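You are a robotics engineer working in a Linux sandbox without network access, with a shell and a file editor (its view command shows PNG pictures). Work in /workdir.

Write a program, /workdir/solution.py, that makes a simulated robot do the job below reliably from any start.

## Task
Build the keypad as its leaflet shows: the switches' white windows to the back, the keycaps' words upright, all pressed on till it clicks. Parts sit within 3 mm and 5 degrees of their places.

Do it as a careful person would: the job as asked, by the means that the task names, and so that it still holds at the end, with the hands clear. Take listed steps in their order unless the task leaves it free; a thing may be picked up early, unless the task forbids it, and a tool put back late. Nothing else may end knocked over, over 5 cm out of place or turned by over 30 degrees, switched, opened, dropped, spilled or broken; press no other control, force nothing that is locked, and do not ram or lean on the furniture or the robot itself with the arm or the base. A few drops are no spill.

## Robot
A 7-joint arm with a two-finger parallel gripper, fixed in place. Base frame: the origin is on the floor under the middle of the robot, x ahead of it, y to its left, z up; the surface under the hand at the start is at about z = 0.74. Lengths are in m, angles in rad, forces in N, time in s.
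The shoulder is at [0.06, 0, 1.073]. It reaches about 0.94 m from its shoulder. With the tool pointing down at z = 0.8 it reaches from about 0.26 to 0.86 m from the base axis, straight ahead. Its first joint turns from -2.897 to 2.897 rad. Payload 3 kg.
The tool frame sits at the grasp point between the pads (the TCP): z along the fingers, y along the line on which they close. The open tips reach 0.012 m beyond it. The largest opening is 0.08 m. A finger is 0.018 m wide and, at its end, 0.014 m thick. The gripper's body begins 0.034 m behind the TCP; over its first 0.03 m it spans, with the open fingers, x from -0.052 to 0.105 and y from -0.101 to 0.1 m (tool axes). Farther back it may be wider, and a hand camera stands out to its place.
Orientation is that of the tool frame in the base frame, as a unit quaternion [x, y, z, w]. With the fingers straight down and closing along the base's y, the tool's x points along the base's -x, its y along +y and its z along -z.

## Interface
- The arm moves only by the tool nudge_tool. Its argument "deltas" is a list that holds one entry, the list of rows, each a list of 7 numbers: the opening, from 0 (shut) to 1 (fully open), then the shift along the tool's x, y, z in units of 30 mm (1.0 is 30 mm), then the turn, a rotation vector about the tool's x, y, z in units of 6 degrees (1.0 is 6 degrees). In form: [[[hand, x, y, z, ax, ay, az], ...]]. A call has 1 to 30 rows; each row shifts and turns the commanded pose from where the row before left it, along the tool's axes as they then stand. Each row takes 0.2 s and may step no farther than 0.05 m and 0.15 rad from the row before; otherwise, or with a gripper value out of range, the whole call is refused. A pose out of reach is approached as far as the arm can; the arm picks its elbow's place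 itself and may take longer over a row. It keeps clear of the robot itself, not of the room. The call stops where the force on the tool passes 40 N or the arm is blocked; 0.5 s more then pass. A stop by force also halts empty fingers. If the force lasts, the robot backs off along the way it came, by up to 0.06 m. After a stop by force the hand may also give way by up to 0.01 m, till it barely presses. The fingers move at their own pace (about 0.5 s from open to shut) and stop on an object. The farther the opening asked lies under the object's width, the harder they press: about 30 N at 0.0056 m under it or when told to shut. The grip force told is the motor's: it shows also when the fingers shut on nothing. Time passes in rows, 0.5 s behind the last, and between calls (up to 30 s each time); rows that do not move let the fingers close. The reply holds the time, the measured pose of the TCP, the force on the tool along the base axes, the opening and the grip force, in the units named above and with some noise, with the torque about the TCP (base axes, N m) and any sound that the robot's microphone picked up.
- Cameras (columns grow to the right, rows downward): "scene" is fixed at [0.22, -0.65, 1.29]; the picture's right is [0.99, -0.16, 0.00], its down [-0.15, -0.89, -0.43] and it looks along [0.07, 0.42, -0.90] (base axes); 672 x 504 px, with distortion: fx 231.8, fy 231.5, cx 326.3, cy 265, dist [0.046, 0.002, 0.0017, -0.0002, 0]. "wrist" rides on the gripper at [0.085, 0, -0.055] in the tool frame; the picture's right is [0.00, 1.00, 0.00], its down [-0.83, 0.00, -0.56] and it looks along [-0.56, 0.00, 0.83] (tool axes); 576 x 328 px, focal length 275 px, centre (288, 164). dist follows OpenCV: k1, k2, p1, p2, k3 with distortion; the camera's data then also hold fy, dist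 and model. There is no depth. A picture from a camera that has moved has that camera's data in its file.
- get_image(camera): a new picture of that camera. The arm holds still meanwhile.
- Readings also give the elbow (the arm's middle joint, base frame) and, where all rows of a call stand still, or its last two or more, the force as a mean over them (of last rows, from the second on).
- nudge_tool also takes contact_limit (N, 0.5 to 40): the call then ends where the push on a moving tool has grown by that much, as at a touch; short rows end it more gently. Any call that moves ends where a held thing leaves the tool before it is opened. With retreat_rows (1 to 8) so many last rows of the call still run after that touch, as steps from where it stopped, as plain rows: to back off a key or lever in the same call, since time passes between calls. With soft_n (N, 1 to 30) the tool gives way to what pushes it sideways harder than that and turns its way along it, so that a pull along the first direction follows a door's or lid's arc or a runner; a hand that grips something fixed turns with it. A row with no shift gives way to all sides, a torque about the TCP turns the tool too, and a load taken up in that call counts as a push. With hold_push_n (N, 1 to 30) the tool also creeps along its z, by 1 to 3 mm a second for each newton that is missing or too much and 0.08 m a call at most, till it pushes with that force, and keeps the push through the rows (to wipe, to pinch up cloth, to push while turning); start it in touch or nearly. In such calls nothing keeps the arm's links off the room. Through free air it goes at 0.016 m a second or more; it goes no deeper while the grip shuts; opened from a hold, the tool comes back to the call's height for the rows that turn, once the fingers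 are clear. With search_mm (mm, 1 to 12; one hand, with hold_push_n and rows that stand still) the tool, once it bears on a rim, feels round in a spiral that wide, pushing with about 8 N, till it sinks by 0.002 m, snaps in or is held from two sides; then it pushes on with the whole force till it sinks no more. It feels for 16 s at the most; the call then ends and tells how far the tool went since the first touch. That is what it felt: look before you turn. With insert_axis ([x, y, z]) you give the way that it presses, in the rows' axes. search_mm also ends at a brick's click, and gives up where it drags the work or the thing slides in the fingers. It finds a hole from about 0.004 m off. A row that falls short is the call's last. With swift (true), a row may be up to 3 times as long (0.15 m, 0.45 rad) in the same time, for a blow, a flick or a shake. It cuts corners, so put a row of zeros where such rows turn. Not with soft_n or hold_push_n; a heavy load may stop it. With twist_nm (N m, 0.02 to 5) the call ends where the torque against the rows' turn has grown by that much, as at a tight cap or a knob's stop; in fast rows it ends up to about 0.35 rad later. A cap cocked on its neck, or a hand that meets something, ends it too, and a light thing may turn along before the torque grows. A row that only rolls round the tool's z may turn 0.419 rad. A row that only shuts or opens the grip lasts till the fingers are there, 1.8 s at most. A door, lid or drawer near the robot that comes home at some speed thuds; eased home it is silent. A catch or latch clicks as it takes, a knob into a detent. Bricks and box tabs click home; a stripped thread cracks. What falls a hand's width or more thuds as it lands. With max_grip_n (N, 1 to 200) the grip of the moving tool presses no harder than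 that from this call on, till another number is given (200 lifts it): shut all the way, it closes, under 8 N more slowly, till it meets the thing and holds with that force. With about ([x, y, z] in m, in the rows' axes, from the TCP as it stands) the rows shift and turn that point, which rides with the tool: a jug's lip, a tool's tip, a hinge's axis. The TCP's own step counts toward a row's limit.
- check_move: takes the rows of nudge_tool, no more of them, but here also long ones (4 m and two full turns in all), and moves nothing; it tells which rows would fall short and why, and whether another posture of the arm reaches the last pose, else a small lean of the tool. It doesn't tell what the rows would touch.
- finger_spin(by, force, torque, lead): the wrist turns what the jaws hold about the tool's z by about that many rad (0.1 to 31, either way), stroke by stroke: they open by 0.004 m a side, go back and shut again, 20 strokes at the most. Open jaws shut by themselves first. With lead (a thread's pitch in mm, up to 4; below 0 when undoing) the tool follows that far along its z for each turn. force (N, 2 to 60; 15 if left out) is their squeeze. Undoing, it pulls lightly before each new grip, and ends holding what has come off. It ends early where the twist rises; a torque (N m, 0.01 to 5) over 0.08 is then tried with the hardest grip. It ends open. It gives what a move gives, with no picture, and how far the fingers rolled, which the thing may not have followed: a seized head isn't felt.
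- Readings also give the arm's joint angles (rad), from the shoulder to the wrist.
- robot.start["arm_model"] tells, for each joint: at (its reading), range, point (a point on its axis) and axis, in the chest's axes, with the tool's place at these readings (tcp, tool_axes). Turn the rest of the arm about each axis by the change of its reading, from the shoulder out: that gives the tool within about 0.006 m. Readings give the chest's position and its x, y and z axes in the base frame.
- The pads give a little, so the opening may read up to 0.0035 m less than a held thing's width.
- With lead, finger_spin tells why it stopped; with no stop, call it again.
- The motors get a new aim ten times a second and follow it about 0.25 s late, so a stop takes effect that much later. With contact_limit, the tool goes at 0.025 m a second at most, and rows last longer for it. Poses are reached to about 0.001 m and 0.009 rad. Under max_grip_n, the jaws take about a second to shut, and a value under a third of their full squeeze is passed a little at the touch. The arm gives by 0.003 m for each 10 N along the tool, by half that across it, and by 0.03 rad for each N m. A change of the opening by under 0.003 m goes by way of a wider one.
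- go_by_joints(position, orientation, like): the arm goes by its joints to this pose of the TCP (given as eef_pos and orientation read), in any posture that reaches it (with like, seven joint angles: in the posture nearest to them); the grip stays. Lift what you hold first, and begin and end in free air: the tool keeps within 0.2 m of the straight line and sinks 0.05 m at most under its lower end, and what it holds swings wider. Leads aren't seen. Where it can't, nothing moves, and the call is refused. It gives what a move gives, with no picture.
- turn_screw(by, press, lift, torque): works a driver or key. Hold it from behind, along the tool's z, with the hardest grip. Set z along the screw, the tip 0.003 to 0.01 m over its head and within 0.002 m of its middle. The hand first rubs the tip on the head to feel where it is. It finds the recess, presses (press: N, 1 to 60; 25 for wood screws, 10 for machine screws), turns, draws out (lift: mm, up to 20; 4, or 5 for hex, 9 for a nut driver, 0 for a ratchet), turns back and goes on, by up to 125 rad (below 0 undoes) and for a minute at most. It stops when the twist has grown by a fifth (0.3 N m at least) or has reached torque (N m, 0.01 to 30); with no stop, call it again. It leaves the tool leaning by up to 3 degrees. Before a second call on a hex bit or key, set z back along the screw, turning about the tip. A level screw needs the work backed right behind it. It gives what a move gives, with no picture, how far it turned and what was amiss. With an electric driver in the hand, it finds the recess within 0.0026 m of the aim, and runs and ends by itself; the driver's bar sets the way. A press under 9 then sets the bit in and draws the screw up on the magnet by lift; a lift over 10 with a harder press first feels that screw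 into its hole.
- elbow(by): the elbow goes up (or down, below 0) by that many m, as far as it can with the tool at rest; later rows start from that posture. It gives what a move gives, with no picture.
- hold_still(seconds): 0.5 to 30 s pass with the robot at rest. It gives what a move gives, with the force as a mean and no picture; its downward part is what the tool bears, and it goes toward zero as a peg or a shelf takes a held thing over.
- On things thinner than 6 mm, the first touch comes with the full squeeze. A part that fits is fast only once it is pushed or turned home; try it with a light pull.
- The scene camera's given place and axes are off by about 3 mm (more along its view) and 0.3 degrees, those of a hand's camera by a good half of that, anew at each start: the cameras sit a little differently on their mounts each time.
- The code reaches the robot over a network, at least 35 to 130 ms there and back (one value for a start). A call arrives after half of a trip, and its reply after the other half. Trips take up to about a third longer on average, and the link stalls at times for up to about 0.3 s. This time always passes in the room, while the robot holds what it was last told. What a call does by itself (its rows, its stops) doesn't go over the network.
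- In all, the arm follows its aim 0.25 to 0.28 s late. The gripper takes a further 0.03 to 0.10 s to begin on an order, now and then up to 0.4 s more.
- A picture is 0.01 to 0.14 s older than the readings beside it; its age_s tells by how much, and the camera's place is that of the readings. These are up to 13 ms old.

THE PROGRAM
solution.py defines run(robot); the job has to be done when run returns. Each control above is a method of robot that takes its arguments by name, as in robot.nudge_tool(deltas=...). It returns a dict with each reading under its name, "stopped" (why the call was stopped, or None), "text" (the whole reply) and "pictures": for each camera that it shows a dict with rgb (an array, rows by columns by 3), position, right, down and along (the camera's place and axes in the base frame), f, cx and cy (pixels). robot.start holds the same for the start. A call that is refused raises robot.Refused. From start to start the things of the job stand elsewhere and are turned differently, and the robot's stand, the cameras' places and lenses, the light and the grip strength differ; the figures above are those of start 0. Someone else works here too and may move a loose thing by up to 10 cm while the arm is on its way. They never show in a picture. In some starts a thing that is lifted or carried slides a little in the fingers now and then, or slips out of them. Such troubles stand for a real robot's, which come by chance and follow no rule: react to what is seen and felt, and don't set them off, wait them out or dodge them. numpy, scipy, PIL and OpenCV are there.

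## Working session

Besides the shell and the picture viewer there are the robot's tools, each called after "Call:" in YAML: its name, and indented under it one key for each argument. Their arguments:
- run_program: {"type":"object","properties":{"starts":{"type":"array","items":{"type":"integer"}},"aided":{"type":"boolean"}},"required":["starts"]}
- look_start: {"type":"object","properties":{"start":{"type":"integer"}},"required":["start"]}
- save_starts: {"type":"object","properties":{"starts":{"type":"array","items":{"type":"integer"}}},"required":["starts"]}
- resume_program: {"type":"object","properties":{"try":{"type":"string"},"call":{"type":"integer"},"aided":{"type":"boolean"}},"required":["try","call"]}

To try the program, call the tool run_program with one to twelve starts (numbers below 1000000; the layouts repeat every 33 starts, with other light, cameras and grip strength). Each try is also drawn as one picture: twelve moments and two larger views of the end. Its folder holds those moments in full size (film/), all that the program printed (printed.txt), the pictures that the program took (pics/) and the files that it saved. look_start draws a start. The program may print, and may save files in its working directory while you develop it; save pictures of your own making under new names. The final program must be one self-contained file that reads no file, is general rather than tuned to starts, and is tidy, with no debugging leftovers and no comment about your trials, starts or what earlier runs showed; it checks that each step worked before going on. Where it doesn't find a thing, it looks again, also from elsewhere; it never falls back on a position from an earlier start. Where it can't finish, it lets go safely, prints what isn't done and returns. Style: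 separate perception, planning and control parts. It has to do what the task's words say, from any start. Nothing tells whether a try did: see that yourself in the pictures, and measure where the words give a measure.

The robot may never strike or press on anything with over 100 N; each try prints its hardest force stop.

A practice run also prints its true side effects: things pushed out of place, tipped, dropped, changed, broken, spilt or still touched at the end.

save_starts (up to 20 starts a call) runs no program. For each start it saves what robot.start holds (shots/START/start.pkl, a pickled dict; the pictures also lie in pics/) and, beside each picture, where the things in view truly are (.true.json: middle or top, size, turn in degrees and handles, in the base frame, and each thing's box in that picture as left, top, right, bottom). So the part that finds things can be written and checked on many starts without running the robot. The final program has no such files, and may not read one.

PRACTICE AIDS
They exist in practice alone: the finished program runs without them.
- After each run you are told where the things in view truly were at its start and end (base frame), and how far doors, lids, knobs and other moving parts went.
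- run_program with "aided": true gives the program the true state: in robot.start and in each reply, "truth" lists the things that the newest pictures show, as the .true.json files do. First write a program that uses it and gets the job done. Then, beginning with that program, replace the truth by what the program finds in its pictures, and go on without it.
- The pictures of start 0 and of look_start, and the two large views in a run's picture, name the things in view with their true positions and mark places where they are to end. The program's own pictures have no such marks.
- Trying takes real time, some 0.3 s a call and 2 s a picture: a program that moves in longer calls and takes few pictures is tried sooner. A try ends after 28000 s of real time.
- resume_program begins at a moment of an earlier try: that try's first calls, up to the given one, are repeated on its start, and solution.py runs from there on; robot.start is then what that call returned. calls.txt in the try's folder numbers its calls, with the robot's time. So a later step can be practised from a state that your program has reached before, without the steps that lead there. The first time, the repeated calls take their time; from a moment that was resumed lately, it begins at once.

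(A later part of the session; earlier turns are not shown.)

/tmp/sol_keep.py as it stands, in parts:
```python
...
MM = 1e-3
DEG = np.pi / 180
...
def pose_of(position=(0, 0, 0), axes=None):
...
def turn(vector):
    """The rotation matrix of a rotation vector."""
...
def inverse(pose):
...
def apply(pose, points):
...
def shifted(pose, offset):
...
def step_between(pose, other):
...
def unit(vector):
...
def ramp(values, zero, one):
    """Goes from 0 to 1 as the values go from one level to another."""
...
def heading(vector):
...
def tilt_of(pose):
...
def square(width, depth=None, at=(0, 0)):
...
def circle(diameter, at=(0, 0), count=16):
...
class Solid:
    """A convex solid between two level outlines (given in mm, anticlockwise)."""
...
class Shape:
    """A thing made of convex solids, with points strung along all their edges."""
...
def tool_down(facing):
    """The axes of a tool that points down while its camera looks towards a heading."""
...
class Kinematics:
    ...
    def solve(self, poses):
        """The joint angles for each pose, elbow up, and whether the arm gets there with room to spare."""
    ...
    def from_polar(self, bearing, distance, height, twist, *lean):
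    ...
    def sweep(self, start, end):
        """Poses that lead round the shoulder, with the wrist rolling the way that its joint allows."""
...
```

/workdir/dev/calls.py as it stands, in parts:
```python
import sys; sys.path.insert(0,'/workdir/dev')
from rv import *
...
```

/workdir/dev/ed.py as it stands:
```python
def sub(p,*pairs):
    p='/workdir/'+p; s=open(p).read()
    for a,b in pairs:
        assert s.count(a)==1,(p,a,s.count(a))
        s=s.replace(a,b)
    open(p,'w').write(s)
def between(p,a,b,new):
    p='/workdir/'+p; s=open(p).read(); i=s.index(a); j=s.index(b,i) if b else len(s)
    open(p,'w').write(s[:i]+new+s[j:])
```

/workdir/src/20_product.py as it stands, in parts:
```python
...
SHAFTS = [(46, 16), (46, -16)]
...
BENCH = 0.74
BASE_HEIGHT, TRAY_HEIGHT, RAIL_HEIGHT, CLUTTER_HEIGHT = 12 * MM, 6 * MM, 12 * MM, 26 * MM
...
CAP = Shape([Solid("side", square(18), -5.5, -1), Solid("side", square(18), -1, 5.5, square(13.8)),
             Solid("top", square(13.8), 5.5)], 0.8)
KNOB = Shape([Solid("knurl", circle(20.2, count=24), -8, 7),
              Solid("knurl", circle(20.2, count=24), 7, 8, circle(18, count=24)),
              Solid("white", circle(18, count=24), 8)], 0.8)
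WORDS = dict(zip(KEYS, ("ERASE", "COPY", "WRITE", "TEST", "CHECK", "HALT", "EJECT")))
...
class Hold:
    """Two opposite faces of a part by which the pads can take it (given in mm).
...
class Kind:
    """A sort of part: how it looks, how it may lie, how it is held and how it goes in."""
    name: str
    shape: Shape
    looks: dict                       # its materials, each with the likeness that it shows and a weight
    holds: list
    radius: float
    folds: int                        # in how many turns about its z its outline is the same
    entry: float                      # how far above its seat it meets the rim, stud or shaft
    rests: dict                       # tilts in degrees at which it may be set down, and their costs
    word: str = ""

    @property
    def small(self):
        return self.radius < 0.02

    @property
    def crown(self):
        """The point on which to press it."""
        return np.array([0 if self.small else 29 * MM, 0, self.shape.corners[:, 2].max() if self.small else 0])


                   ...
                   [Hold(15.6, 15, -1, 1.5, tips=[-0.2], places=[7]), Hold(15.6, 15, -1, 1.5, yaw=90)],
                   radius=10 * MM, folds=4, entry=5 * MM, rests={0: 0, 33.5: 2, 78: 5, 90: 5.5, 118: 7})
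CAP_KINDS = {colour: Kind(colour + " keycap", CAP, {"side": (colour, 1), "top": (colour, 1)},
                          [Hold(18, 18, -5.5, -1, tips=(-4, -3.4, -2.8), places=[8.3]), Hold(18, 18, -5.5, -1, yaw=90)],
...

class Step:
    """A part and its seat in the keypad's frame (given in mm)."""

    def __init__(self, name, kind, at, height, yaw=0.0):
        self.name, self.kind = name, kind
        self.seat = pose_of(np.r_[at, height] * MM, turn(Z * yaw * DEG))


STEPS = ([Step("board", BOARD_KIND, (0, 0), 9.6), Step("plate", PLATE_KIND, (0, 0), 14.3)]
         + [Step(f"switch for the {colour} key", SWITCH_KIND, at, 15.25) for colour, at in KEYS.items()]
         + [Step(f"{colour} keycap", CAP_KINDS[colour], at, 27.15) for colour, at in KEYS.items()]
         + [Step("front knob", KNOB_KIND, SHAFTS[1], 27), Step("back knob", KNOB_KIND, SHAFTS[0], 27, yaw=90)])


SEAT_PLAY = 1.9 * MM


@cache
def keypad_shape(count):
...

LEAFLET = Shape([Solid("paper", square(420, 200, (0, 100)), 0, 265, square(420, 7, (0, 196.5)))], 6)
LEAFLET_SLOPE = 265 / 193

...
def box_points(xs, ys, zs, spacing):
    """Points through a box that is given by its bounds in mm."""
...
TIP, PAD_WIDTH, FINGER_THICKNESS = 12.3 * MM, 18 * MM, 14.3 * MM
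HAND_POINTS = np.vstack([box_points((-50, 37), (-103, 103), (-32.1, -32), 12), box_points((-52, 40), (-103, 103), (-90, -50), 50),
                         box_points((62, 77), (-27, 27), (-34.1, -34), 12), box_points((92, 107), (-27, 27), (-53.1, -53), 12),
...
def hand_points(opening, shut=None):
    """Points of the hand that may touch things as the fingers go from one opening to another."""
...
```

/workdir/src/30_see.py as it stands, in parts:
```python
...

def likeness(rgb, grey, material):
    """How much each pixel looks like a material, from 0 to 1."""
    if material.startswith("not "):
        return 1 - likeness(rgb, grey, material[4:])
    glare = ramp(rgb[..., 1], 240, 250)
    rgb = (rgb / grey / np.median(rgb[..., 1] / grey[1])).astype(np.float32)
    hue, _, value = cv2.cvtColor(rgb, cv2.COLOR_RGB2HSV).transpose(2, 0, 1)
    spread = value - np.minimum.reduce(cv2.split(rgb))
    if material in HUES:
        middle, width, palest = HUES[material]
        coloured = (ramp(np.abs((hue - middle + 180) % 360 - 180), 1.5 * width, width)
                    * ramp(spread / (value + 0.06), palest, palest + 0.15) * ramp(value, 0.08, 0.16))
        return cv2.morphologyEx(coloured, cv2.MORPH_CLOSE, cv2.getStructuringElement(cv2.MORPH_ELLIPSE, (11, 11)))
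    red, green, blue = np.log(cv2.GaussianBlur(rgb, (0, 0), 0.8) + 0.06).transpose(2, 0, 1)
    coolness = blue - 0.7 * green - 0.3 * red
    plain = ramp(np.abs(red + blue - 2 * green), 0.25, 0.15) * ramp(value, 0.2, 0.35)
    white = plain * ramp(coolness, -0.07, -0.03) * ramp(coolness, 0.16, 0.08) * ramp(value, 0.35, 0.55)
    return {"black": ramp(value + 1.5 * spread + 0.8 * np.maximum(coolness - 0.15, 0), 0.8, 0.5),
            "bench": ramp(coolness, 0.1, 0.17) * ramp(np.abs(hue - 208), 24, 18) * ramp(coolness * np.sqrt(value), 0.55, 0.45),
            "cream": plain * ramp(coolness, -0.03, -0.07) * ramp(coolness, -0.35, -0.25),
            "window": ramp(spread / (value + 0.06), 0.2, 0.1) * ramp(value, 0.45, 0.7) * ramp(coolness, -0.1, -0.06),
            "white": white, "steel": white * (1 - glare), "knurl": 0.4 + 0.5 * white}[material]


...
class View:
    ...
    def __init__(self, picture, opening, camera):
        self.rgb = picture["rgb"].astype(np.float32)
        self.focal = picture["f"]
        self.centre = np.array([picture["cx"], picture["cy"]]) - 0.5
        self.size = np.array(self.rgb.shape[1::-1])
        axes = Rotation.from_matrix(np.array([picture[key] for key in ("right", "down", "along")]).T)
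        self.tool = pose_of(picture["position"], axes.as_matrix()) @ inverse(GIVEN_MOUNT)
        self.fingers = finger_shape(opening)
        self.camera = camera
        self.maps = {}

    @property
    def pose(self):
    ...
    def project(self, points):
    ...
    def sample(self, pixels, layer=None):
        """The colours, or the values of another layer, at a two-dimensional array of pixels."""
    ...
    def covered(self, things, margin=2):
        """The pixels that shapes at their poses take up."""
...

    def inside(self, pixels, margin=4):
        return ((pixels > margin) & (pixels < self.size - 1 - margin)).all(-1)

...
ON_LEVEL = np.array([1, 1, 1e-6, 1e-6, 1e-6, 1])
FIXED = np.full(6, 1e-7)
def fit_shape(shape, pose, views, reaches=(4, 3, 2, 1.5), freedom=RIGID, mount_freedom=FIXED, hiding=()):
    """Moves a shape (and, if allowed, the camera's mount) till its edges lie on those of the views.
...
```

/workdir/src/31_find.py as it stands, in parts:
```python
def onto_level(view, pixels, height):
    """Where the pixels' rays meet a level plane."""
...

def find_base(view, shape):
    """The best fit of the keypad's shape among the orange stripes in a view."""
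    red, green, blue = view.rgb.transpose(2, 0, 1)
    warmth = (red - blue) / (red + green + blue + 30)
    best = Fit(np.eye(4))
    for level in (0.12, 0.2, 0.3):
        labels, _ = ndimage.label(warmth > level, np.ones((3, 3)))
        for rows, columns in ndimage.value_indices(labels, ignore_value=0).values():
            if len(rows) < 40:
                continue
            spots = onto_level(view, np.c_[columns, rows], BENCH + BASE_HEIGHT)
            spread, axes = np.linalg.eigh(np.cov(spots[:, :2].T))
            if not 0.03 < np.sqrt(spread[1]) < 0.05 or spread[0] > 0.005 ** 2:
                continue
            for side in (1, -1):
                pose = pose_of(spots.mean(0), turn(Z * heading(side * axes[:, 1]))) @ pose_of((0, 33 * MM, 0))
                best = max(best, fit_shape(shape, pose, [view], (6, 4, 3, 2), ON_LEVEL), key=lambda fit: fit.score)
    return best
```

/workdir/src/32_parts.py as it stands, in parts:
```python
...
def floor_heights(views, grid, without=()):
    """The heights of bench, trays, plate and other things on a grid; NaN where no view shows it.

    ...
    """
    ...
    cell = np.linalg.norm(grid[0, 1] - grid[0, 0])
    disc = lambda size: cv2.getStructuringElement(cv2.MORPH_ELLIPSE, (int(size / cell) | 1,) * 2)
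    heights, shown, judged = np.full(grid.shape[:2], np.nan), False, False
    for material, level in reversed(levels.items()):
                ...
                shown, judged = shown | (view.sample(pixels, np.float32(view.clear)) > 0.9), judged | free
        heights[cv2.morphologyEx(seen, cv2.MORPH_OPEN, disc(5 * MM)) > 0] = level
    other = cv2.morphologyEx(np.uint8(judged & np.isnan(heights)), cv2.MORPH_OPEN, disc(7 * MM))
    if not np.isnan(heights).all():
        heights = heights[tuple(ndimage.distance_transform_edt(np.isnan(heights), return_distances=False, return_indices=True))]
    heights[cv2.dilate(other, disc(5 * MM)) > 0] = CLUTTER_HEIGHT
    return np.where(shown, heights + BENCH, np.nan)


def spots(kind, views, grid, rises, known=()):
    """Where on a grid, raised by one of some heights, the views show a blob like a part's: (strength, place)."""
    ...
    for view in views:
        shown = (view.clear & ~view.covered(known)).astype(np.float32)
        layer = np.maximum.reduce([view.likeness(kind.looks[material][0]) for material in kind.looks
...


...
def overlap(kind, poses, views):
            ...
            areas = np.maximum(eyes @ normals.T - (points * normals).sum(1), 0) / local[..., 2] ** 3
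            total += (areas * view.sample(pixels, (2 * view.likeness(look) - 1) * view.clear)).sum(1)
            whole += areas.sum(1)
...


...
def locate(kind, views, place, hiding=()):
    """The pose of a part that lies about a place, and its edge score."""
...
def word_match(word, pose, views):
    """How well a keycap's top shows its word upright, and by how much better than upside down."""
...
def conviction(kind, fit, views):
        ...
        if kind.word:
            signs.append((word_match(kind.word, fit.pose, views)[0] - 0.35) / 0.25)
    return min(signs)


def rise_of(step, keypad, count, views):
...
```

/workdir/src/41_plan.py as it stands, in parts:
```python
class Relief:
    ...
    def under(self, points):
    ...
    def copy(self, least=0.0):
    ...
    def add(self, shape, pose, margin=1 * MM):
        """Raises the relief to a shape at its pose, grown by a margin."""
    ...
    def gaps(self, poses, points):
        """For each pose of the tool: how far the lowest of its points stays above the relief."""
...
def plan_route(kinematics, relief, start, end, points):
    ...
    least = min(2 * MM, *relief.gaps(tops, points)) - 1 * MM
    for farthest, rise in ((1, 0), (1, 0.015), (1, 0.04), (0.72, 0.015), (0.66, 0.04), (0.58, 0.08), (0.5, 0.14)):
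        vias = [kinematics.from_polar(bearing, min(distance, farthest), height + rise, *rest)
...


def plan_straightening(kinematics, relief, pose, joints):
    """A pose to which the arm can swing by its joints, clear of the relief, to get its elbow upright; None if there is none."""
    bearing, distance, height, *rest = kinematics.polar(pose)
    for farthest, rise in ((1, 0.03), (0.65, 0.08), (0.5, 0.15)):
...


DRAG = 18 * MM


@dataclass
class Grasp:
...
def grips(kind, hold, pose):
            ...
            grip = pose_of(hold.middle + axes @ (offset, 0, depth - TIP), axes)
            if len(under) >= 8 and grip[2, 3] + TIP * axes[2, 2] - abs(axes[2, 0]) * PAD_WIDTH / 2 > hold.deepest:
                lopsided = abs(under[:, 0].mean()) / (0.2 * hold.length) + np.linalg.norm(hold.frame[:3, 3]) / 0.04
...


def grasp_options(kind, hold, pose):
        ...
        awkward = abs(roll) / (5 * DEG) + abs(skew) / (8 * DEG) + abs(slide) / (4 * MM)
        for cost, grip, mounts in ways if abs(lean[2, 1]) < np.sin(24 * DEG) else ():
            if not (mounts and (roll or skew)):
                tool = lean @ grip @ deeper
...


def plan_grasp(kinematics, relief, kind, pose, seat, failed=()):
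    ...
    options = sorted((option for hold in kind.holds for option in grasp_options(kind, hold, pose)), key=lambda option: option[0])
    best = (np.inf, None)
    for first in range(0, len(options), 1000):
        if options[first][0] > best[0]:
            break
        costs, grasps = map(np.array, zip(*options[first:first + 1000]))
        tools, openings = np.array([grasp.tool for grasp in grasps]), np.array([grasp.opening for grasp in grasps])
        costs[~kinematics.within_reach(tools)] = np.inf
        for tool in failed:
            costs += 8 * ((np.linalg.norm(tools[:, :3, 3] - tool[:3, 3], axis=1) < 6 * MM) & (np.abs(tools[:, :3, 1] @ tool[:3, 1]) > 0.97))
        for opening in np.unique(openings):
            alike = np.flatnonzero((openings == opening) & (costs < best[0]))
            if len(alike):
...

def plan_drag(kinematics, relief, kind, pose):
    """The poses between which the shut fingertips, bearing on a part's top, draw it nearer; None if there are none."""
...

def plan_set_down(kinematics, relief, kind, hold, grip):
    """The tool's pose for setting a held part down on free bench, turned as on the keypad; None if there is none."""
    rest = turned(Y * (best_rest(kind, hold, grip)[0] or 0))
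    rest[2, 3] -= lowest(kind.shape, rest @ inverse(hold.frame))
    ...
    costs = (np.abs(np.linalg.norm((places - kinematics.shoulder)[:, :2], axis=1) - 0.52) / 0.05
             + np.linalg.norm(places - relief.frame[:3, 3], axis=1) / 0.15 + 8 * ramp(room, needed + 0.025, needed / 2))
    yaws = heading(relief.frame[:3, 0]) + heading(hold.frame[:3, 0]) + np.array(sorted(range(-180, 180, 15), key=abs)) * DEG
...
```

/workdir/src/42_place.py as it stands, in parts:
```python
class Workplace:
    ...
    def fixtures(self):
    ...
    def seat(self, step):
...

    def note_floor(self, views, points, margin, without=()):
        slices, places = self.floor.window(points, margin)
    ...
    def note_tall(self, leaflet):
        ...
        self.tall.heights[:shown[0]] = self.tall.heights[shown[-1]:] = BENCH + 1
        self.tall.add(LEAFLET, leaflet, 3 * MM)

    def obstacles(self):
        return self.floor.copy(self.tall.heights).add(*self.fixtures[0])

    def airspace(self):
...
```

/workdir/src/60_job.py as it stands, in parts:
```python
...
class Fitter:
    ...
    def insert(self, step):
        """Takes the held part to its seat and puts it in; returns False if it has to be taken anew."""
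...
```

```bash
cd /workdir; for d in runs/03[0-3]*; do grep -E "seen|  grasp|picked|MISHAP" $d/log.txt | awk -v d=${d##*_} '/seen/{s=$0} /  grasp/{g=$0; p=s; next} g&&(/picked/||/MISHAP/){ if (g !~ /askew 0 /) {sub(/.*seen /,"",p); sub(/\[[0-9, ]*\] \[/,"[",p); sub(/ edge.*/,"",p); sub(/.*grasp/,"",g); x=$0; sub(/^\[[^]]*\] */,"",x); print d, p, "|", g, "|", substr(x,1,50)}; g=""}'; done | cut -c1-230
```

```text
start69 red keycap [ 794.9 -215.5  745.8] yaw 119.0 tilt 0.0 |  rest 0 hold 1 r 0.767 twist 35 lean 6 pitch 6 askew 10 open 10.1 tip [-2.98 -2.94] | picked w 17.2 off [ 0.28  0.   -0.15]
start69 blue keycap [ 800.9 -205.5  746.4] yaw -36.8 tilt 0.0 |  rest 0 hold 0 r 0.771 twist 179 lean 18 pitch 18 askew 20 open 13.2 tip [ 5.71 -1.4 ] | picked w 17.2 off [0.11 0.   0.09]
start67 white keycap [  -7.2 -548.3  752.3] yaw -76.5 tilt 86.1 |  rest 24 hold 1 r 0.550 twist -71 lean 22 pitch 66 askew 10 open 7.1 tip [ 2.59 -1.12] | MISHAP the white keycap is no longer as it was see
start67 white keycap [ 306.4 -683.1  754.6] yaw -174.0 tilt 42.9 |  rest 12 hold 0 r 0.722 twist 50 lean 19 pitch 42 askew 10 open 10.1 tip [ 5.46 -0.35] | MISHAP the fingers do not hold the white keycap as
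start70 white keycap [514.6 221.  751.1] yaw -158.7 tilt 75.4 |  rest 12 hold 1 r 0.504 twist 84 lean 21 pitch 54 askew 10 open 10.1 tip [6.5  3.15] | MISHAP the white keycap is no longer as it was see
start71 red keycap [823.3 382.3 745.5] yaw -109.0 tilt 0.0 |  rest 0 hold 0 r 0.853 twist 34 lean 30 pitch 30 askew 10 open 10.1 tip [-5.2  -0.25] | picked w 17.7 off [-0.56  0.   -0.69]
start71 white keycap [482.5 354.5 750. ] yaw -67.6 tilt 108.0 |  rest -90 hold 0 r 0.544 twist 123 lean 14 pitch 108 askew 10 open 10.1 tip [-3.28 -8.49] | MISHAP the fingers do not hold the white keycap as
start74 white keycap [850.5 297.  755.4] yaw -149.2 tilt 124.8 |  rest -108 hold 0 r 0.843 twist 45 lean 25 pitch 132 askew 27 open 13.2 tip [-4.07 -3.62] | MISHAP the white keycap is no longer as it was see
start75 plate [ 808.9 -154.1  756.9] yaw -89.7 tilt 0.3 |  rest 0 hold 0 r 0.764 twist 102 lean 6 pitch 0 askew 6 open 7.0 tip [ 0.   -3.78] | MISHAP the fingers met something beside the plate 
start75 plate [ 809.  -154.2  756.8] yaw -89.7 tilt 0.3 |  rest 0 hold 0 r 0.756 twist -78 lean 2 pitch 0 askew 2 open 21.0 tip [ 0.   -3.81] | MISHAP the fingers met something beside the plate 
start75 plate [ 809.  -154.1  757.2] yaw -89.7 tilt 0.3 |  rest 0 hold 0 r 0.763 twist -77 lean 4 pitch 0 askew 4 open 15.0 tip [15.  -3.3] | picked w 56.6 off [ 0.11  0.   -0.39]
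start84 plate [715.8 498.4 756.8] yaw -45.3 tilt 1.0 |  rest 0 hold 0 r 0.817 twist 93 lean 6 pitch 0 askew 5 open 7.0 tip [-60.    -3.78] | MISHAP the fingers do not hold the plate as they s
start84 plate [713.1 498.9 756.9] yaw -47.2 tilt 1.1 |  rest 0 hold 0 r 0.818 twist -88 lean 7 pitch 0 askew 5 open 7.0 tip [-45.    -3.78] | MISHAP the fingers do not hold the plate as they sgrep: runs/031_start67/log.txt: No such file or directory
grep: runs/032_start67/log.txt: No such file or directory
```

```bash
cd /workdir; cat > /tmp/e1.py <<'E'
import sys; sys.path.insert(0,'/workdir/dev')
from ed import *
sub('src/20_product.py',
('''LEAFLET = Shape([Solid("paper", square(420, 200, (0, 100)), 0, 265, square(420, 7, (0, 196.5)))], 6)
LEAFLET_SLOPE = 265 / 193''','''LEAFLET = Shape([Solid("paper", square(420, 203, (0, 98.5)), 10, 265, square(420, 56, (0, 172)))], 6)
LEAFLET_SLOPE = np.tan(60 * DEG)'''),
('''HAND_POINTS = np.vstack([box_points((-50, 37), (-103, 103), (-32.1, -32), 12), box_points((-52, 40), (-103, 103), (-90, -50), 50),''',
'''HAND_POINTS = np.vstack([box_points((-50, 37), (-95, 95), (-32.1, -32), 12), box_points((-52, 40), (-102, 102), (-90, -47), 50),'''),
('''    word: str = ""

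''','''    word: str = ""
    double: "Kind" = None             # another part that can be mistaken for it

'''),
('rests={0: 0, 33.5: 2, 78: 5, 90: 5.5, 118: 7})','rests={0: 0, 33.5: 2, 42: 3, 78: 5, 90: 5.5, 118: 7})'),
('Step("front knob", KNOB_KIND, SHAFTS[1], 27)','Step("front knob", KNOB_KIND, SHAFTS[1], 27, yaw=-30)'),
('''

SEAT_PLAY = 1.9 * MM
''','''SEAT_PLAY = 1.9 * MM
'''),
)
between('src/20_product.py','CAP_KINDS = {','\n\nclass Step:','''TOPPLING = {0: 0, 12: 1, 24: 2, 36: 3, 42: 3.5, 90: 5.5, 108: 6, 120: 7}
KNOB_KIND = Kind("knob", KNOB, {"white": ("white", 1), "knurl": ("knurl", 0.5)},
                 [Hold(20.2, 3, -8, 7, tips=(3, 4), yaw=yaw) for yaw in range(0, 180, 30)],
                 radius=11 * MM, folds=24, entry=9.3 * MM, rests=TOPPLING)
CAP_KINDS = {colour: Kind(colour + " keycap", CAP, {"side": (colour, 1), "top": (colour, 1)},
                          [Hold(18, 18, -5.5, -1, tips=(-4, -3.4, -2.8), places=[8.3]), Hold(18, 18, -5.5, -1, yaw=90)],
                          radius=10 * MM, folds=4, entry=2.5 * MM, rests=TOPPLING, word=word,
                          double=KNOB_KIND if colour == "white" else None)
             for colour, word in WORDS.items()}
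''')
sub('src/30_see.py',
('''    return {"black": ramp(''','''    shaded_cream = ramp(np.abs(hue - 50), 22, 15) * ramp(spread, 0.42, 0.32) * ramp(value, 0.15, 0.25)
    return {"black": ramp('''),
('''"cream": plain * ramp(coolness, -0.03, -0.07) * ramp(coolness, -0.35, -0.25),''',
 '''"cream": np.maximum(plain * ramp(coolness, -0.35, -0.25), shaded_cream) * ramp(coolness, -0.03, -0.07),'''),
('''        self.maps = {}
''','''        self.maps = {}
        self.ignored = np.zeros(self.rgb.shape[:2], bool)     # the pixels that show things already known
'''),
)
sub('src/31_find.py',
('''def find_base(view, shape):''','''def refind(shape, pose, views, mount_freedom=FIXED):
    """The best fit of a level shape whose place is known only roughly."""
    camera, mount, trials = views[0].camera, views[0].camera.mount, []
    for x, y in itertools.product(np.array([0, 4, -4]) * MM, repeat=2):
        camera.mount = mount
        fit = fit_shape(shape, pose @ pose_of((x, y, 0)), views, (8, 6, 4, 3, 2, 1.5, 1.5), ON_LEVEL, mount_freedom)
        trials.append((fit, camera.mount))
    fit, camera.mount = max(trials, key=lambda trial: trial[0].score)
    return fit


def disc(diameter):
    return cv2.getStructuringElement(cv2.MORPH_ELLIPSE, (int(diameter) | 1,) * 2)


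def changes(view, keypad, earlier, earlier_keypad):
    """The pixels of a view of the keypad that differ from an earlier one from about the same side."""
    pixels = np.indices(view.size).T
    places = apply(earlier_keypad @ inverse(keypad), onto_level(view, pixels.reshape(-1, 2), keypad[2, 3] + 15 * MM))
    now, before = (np.log(cv2.GaussianBlur(image, (0, 0), 1) + 20)
                   for image in (view.rgb, earlier.sample(earlier.project(places).reshape(pixels.shape))))
    before += np.median(now - before, (0, 1))
    change = np.maximum(now - cv2.dilate(before, disc(5)), cv2.erode(before, disc(5)) - now).max(2)
    changed = cv2.morphologyEx(np.uint8((change > 0.14) & view.clear), cv2.MORPH_OPEN, disc(3))
    return cv2.erode(cv2.dilate(changed, disc(25)), disc(15)) > 0


def find_base(view, shape):'''))
sub('src/32_parts.py',
('''    disc = lambda size: cv2.getStructuringElement(cv2.MORPH_ELLIPSE, (int(size / cell) | 1,) * 2)
''',''),
('cv2.MORPH_OPEN, disc(5 * MM)) > 0] = level','cv2.MORPH_OPEN, disc(5 * MM / cell)) > 0] = level'),
('disc(7 * MM))','disc(7 * MM / cell))'),
('cv2.dilate(other, disc(5 * MM))','cv2.dilate(other, disc(5 * MM / cell))'),
('def spots(kind, views, grid, rises, known=()):','def spots(kind, views, grid, rises):'),
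('(view.clear & ~view.covered(known)).astype(np.float32)','np.float32(view.clear & ~view.ignored)'),
('''            total += (areas * view.sample(pixels, (2 * view.likeness(look) - 1) * view.clear)).sum(1)''',
 '''            total += (areas * view.sample(pixels, view.evidence(look))).sum(1)'''),
('''            signs.append((word_match(kind.word, fit.pose, views)[0] - 0.35) / 0.25)
''','''            signs.append((word_match(kind.word, fit.pose, views)[0] - 0.35) / 0.25)
    elif kind.double:
        signs.append((fit.score - locate(kind.double, views, fit.pose[:3, 3]).score) / 0.08)
'''),
)
sub('src/30_see.py',
('''    def inside(self, pixels, margin=4):''','''    def evidence(self, material):
        """How much each pixel speaks for a loose part of a material, from -1 to 1."""
        return np.minimum(2 * self.likeness(material) - 1, ~self.ignored) * self.clear

    def inside(self, pixels, margin=4):'''),
('cv2.MORPH_CLOSE, cv2.getStructuringElement(cv2.MORPH_ELLIPSE, (11, 11)))','cv2.MORPH_CLOSE, disc(11))'),
('''def likeness(rgb, grey, material):''','''def disc(diameter):
    return cv2.getStructuringElement(cv2.MORPH_ELLIPSE, (int(diameter) | 1,) * 2)


def likeness(rgb, grey, material):'''))
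sub('src/31_find.py',('''def disc(diameter):
    return cv2.getStructuringElement(cv2.MORPH_ELLIPSE, (int(diameter) | 1,) * 2)


''',''))

between('src/41_plan.py','''    for farthest, rise in ((1, 0), (1, 0.015)''','\n\ndef plan_straightening','''    best = (np.inf, None)
    for farthest, rise in ((1, 0), (1, 0.015), (1, 0.04), (0.72, 0.015), (0.66, 0.04), (0.58, 0.08), (0.5, 0.14)):
        vias = [kinematics.from_polar(bearing, min(distance, farthest), height + rise, *rest)
                for bearing, distance, height, *rest in map(kinematics.polar, tops)]
        stops = [tops[0], *vias, tops[1]] if rise else tops
        poses = np.array([pose for pair in itertools.pairwise(stops) for pose in kinematics.sweep(*pair)[1:]])
        if best[0] and relief.gaps(poses, points).min() >= least:
            strained = np.count_nonzero(~kinematics.solve(poses)[1][:-1])
            best = min(best, (strained, [tops[0], *poses, end]), key=lambda pair: pair[0])
    return best[1]
''')
sub('src/41_plan.py',
('''DRAG = 18 * MM


''',''),
('''            if len(under) >= 8 and grip[2, 3]''','''            if len(under) >= 8 and depth - (under @ axes[:, 2]).min() > 1.6 * MM and grip[2, 3]'''),
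('''        for cost, grip, mounts in ways if abs(lean[2, 1]) < np.sin(24 * DEG) else ():
''','''        if abs(lean[2, 1]) > np.sin(24 * DEG) or abs(roll) > 7 * DEG and abs(lean[2, 1]) > abs(frame[2, 1]):
            continue
        for cost, grip, mounts in ways:
'''),
('''    best = (np.inf, None)
    for first in range(0, len(options), 1000):''','''    best = (20, None)
    for first in range(0, len(options), 1000):'''),
('''+ 8 * ramp(room, needed + 0.025, needed / 2))''','''
             + 8 * ramp(room, needed + 0.025, needed / 2) + 2 * ramp(room, 0.12, 0.05))'''),
)
between('src/41_plan.py','def plan_drag(','\n\ndef plan_set_down','''def best_stroke(kinematics, relief, kind, pose):
    """The shift along the bench that best brings a part within reach and away from other things."""
    corners, inward = apply(pose, kind.shape.corners), unit((kinematics.shoulder - pose[:3, 3]) * (1, 1, 0))
    ring = pose[:3, 3] + np.c_[circle(2 * kind.radius + 0.03, count=36), np.zeros(36)]

    def drawback(stroke):
        blocked = ramp(relief.under(corners + stroke).max() - corners[:, 2].min(), 1 * MM, 4 * MM)
        crowded = np.mean(relief.under(ring + stroke) > corners[:, 2].min() + 3 * MM)
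        return 2 * blocked + 4 * crowded + max(np.hypot(*(pose[:3, 3] + stroke - kinematics.shoulder)[:2]) - 0.72, 0) / 0.01

    return min((turn(Z * angle * DEG) @ inward * (0.02 if kind.small else 0.028) for angle in range(0, 360, 20)), key=drawback)


def plan_drag(kinematics, relief, kind, pose):
    """The poses between which the shut fingertips, bearing on a part's top, draw it aside; None if there are none."""
    outward, stroke = heading(pose[:3, 3] - kinematics.shoulder), best_stroke(kinematics, relief, kind, pose)
    top = np.r_[pose[:2, 3], apply(pose, kind.shape.corners)[:, 2].max()] if kind.small else pose[:3, 3] - stroke / 2
    ends = np.array([(x, y, TIP) for x in np.array([-0.5, 0.5]) * PAD_WIDTH for y in (-FINGER_THICKNESS, FINGER_THICKNESS)])
    for lean, twist in itertools.product(np.arange(5, 46, 5) * DEG, np.array([0, 90, -90, 180]) * DEG):
        axes = turn(Z * outward) @ turn(-Y * lean) @ tool_down(twist)
        edge = ends[np.argsort(ends @ axes[2])[:2]].mean(0)
        start = pose_of(top - axes @ edge, axes)
        poses = [shifted(start, 10 * MM * Z), start, shifted(start, stroke)]
        if kinematics.solve(poses)[1].all() and relief.gaps(poses, hand_points(0)).min() > -1 * MM:
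            return poses[1:]
    return None
''')
sub('src/42_place.py',
('self.tall.add(LEAFLET, leaflet, 3 * MM)','self.tall.add(LEAFLET, leaflet, 1 * MM)'),
('''    def obstacles(self):
        return self.floor.copy(self.tall.heights).add(*self.fixtures[0])
''','''    def obstacles(self, clutter=CLUTTER_HEIGHT):
        """The relief of everything, with things of unknown height taken to be so high."""
        floor = np.where(self.floor.heights > BENCH + CLUTTER_HEIGHT - 1 * MM, BENCH + clutter, self.floor.heights)
        return self.tall.copy(floor).add(*self.fixtures[0])
'''),
('''    def note_floor(''','''    def is_fitted(self, pose):
        """Whether a pose is that of a small part already put in."""
        return any(step.kind.small and np.linalg.norm((self.seat(step) - pose)[:3, 3]) < 6 * MM for step in STEPS[:self.done])

    def is_in_seat(self, step, pose):
        """Whether a step's part, at a pose, only needs pressing home."""
        off = step_between(self.seat(step), pose)
        return (np.hypot(*off[:2]) < 1.5 * MM and off[2] < 5.5 * MM and tilt_of(pose) < 8 * DEG
                and (step.kind is KNOB_KIND or abs(off[5]) < 8 * DEG))

    def note_floor('''),
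)
E
python /tmp/e1.py && grep -n "ramp(room" -B2 -A1 src/41_plan.py; cat dev/t6.py | head -30
```

```text
226-    costs = (np.abs(np.linalg.norm((places - kinematics.shoulder)[:, :2], axis=1) - 0.52) / 0.05
227-             + np.linalg.norm(places - relief.frame[:3, 3], axis=1) / 0.15 
228:             + 8 * ramp(room, needed + 0.025, needed / 2) + 2 * ramp(room, 0.12, 0.05))
229-    yaws = heading(relief.frame[:3, 0]) + heading(hold.frame[:3, 0]) + np.array(sorted(range(-180, 180, 15), key=abs)) * DEG
from rv import *
import re
from multiprocessing import Pool
def job(a):
    pat,name,ns,pos=a; R=Run(pat); views=[R[n] for n in ns]; out=[]
    for kind in (CAP_KINDS['white'],KNOB_KIND):
        f=locate(kind,views,np.array(pos)*MM); o=overlap(kind,f.pose[None],views)
        out.append('%s tilt %3.0f edge %.2f ov %.2f merit %.2f'%(kind.name[:4],tilt_of(f.pose)/DEG,f.score,o[0][0]/o[1][0],merit(kind,f,views)))
    return pat,name,ns,out
jobs=[]
for d in sorted(glob.glob('/workdir/runs/033*')+glob.glob('/workdir/runs/030*')):
    seen=[]
    for l in open(d+'/log.txt'):
        m=re.search(r'seen (white keycap|knob) (\[.*?\]) \[(.*?)\]',l)
        if m and os.path.exists(d+'/state.pkl'):
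            pos=[float(x) for x in m.group(3).split()]
            if len(eval(m.group(2)))==2 and len(seen)<4: seen.append(pos); jobs.append((os.path.basename(d),m.group(1),eval(m.group(2)),pos))
with Pool(6) as p:
    for r in p.imap(job,jobs): print(*r)
```

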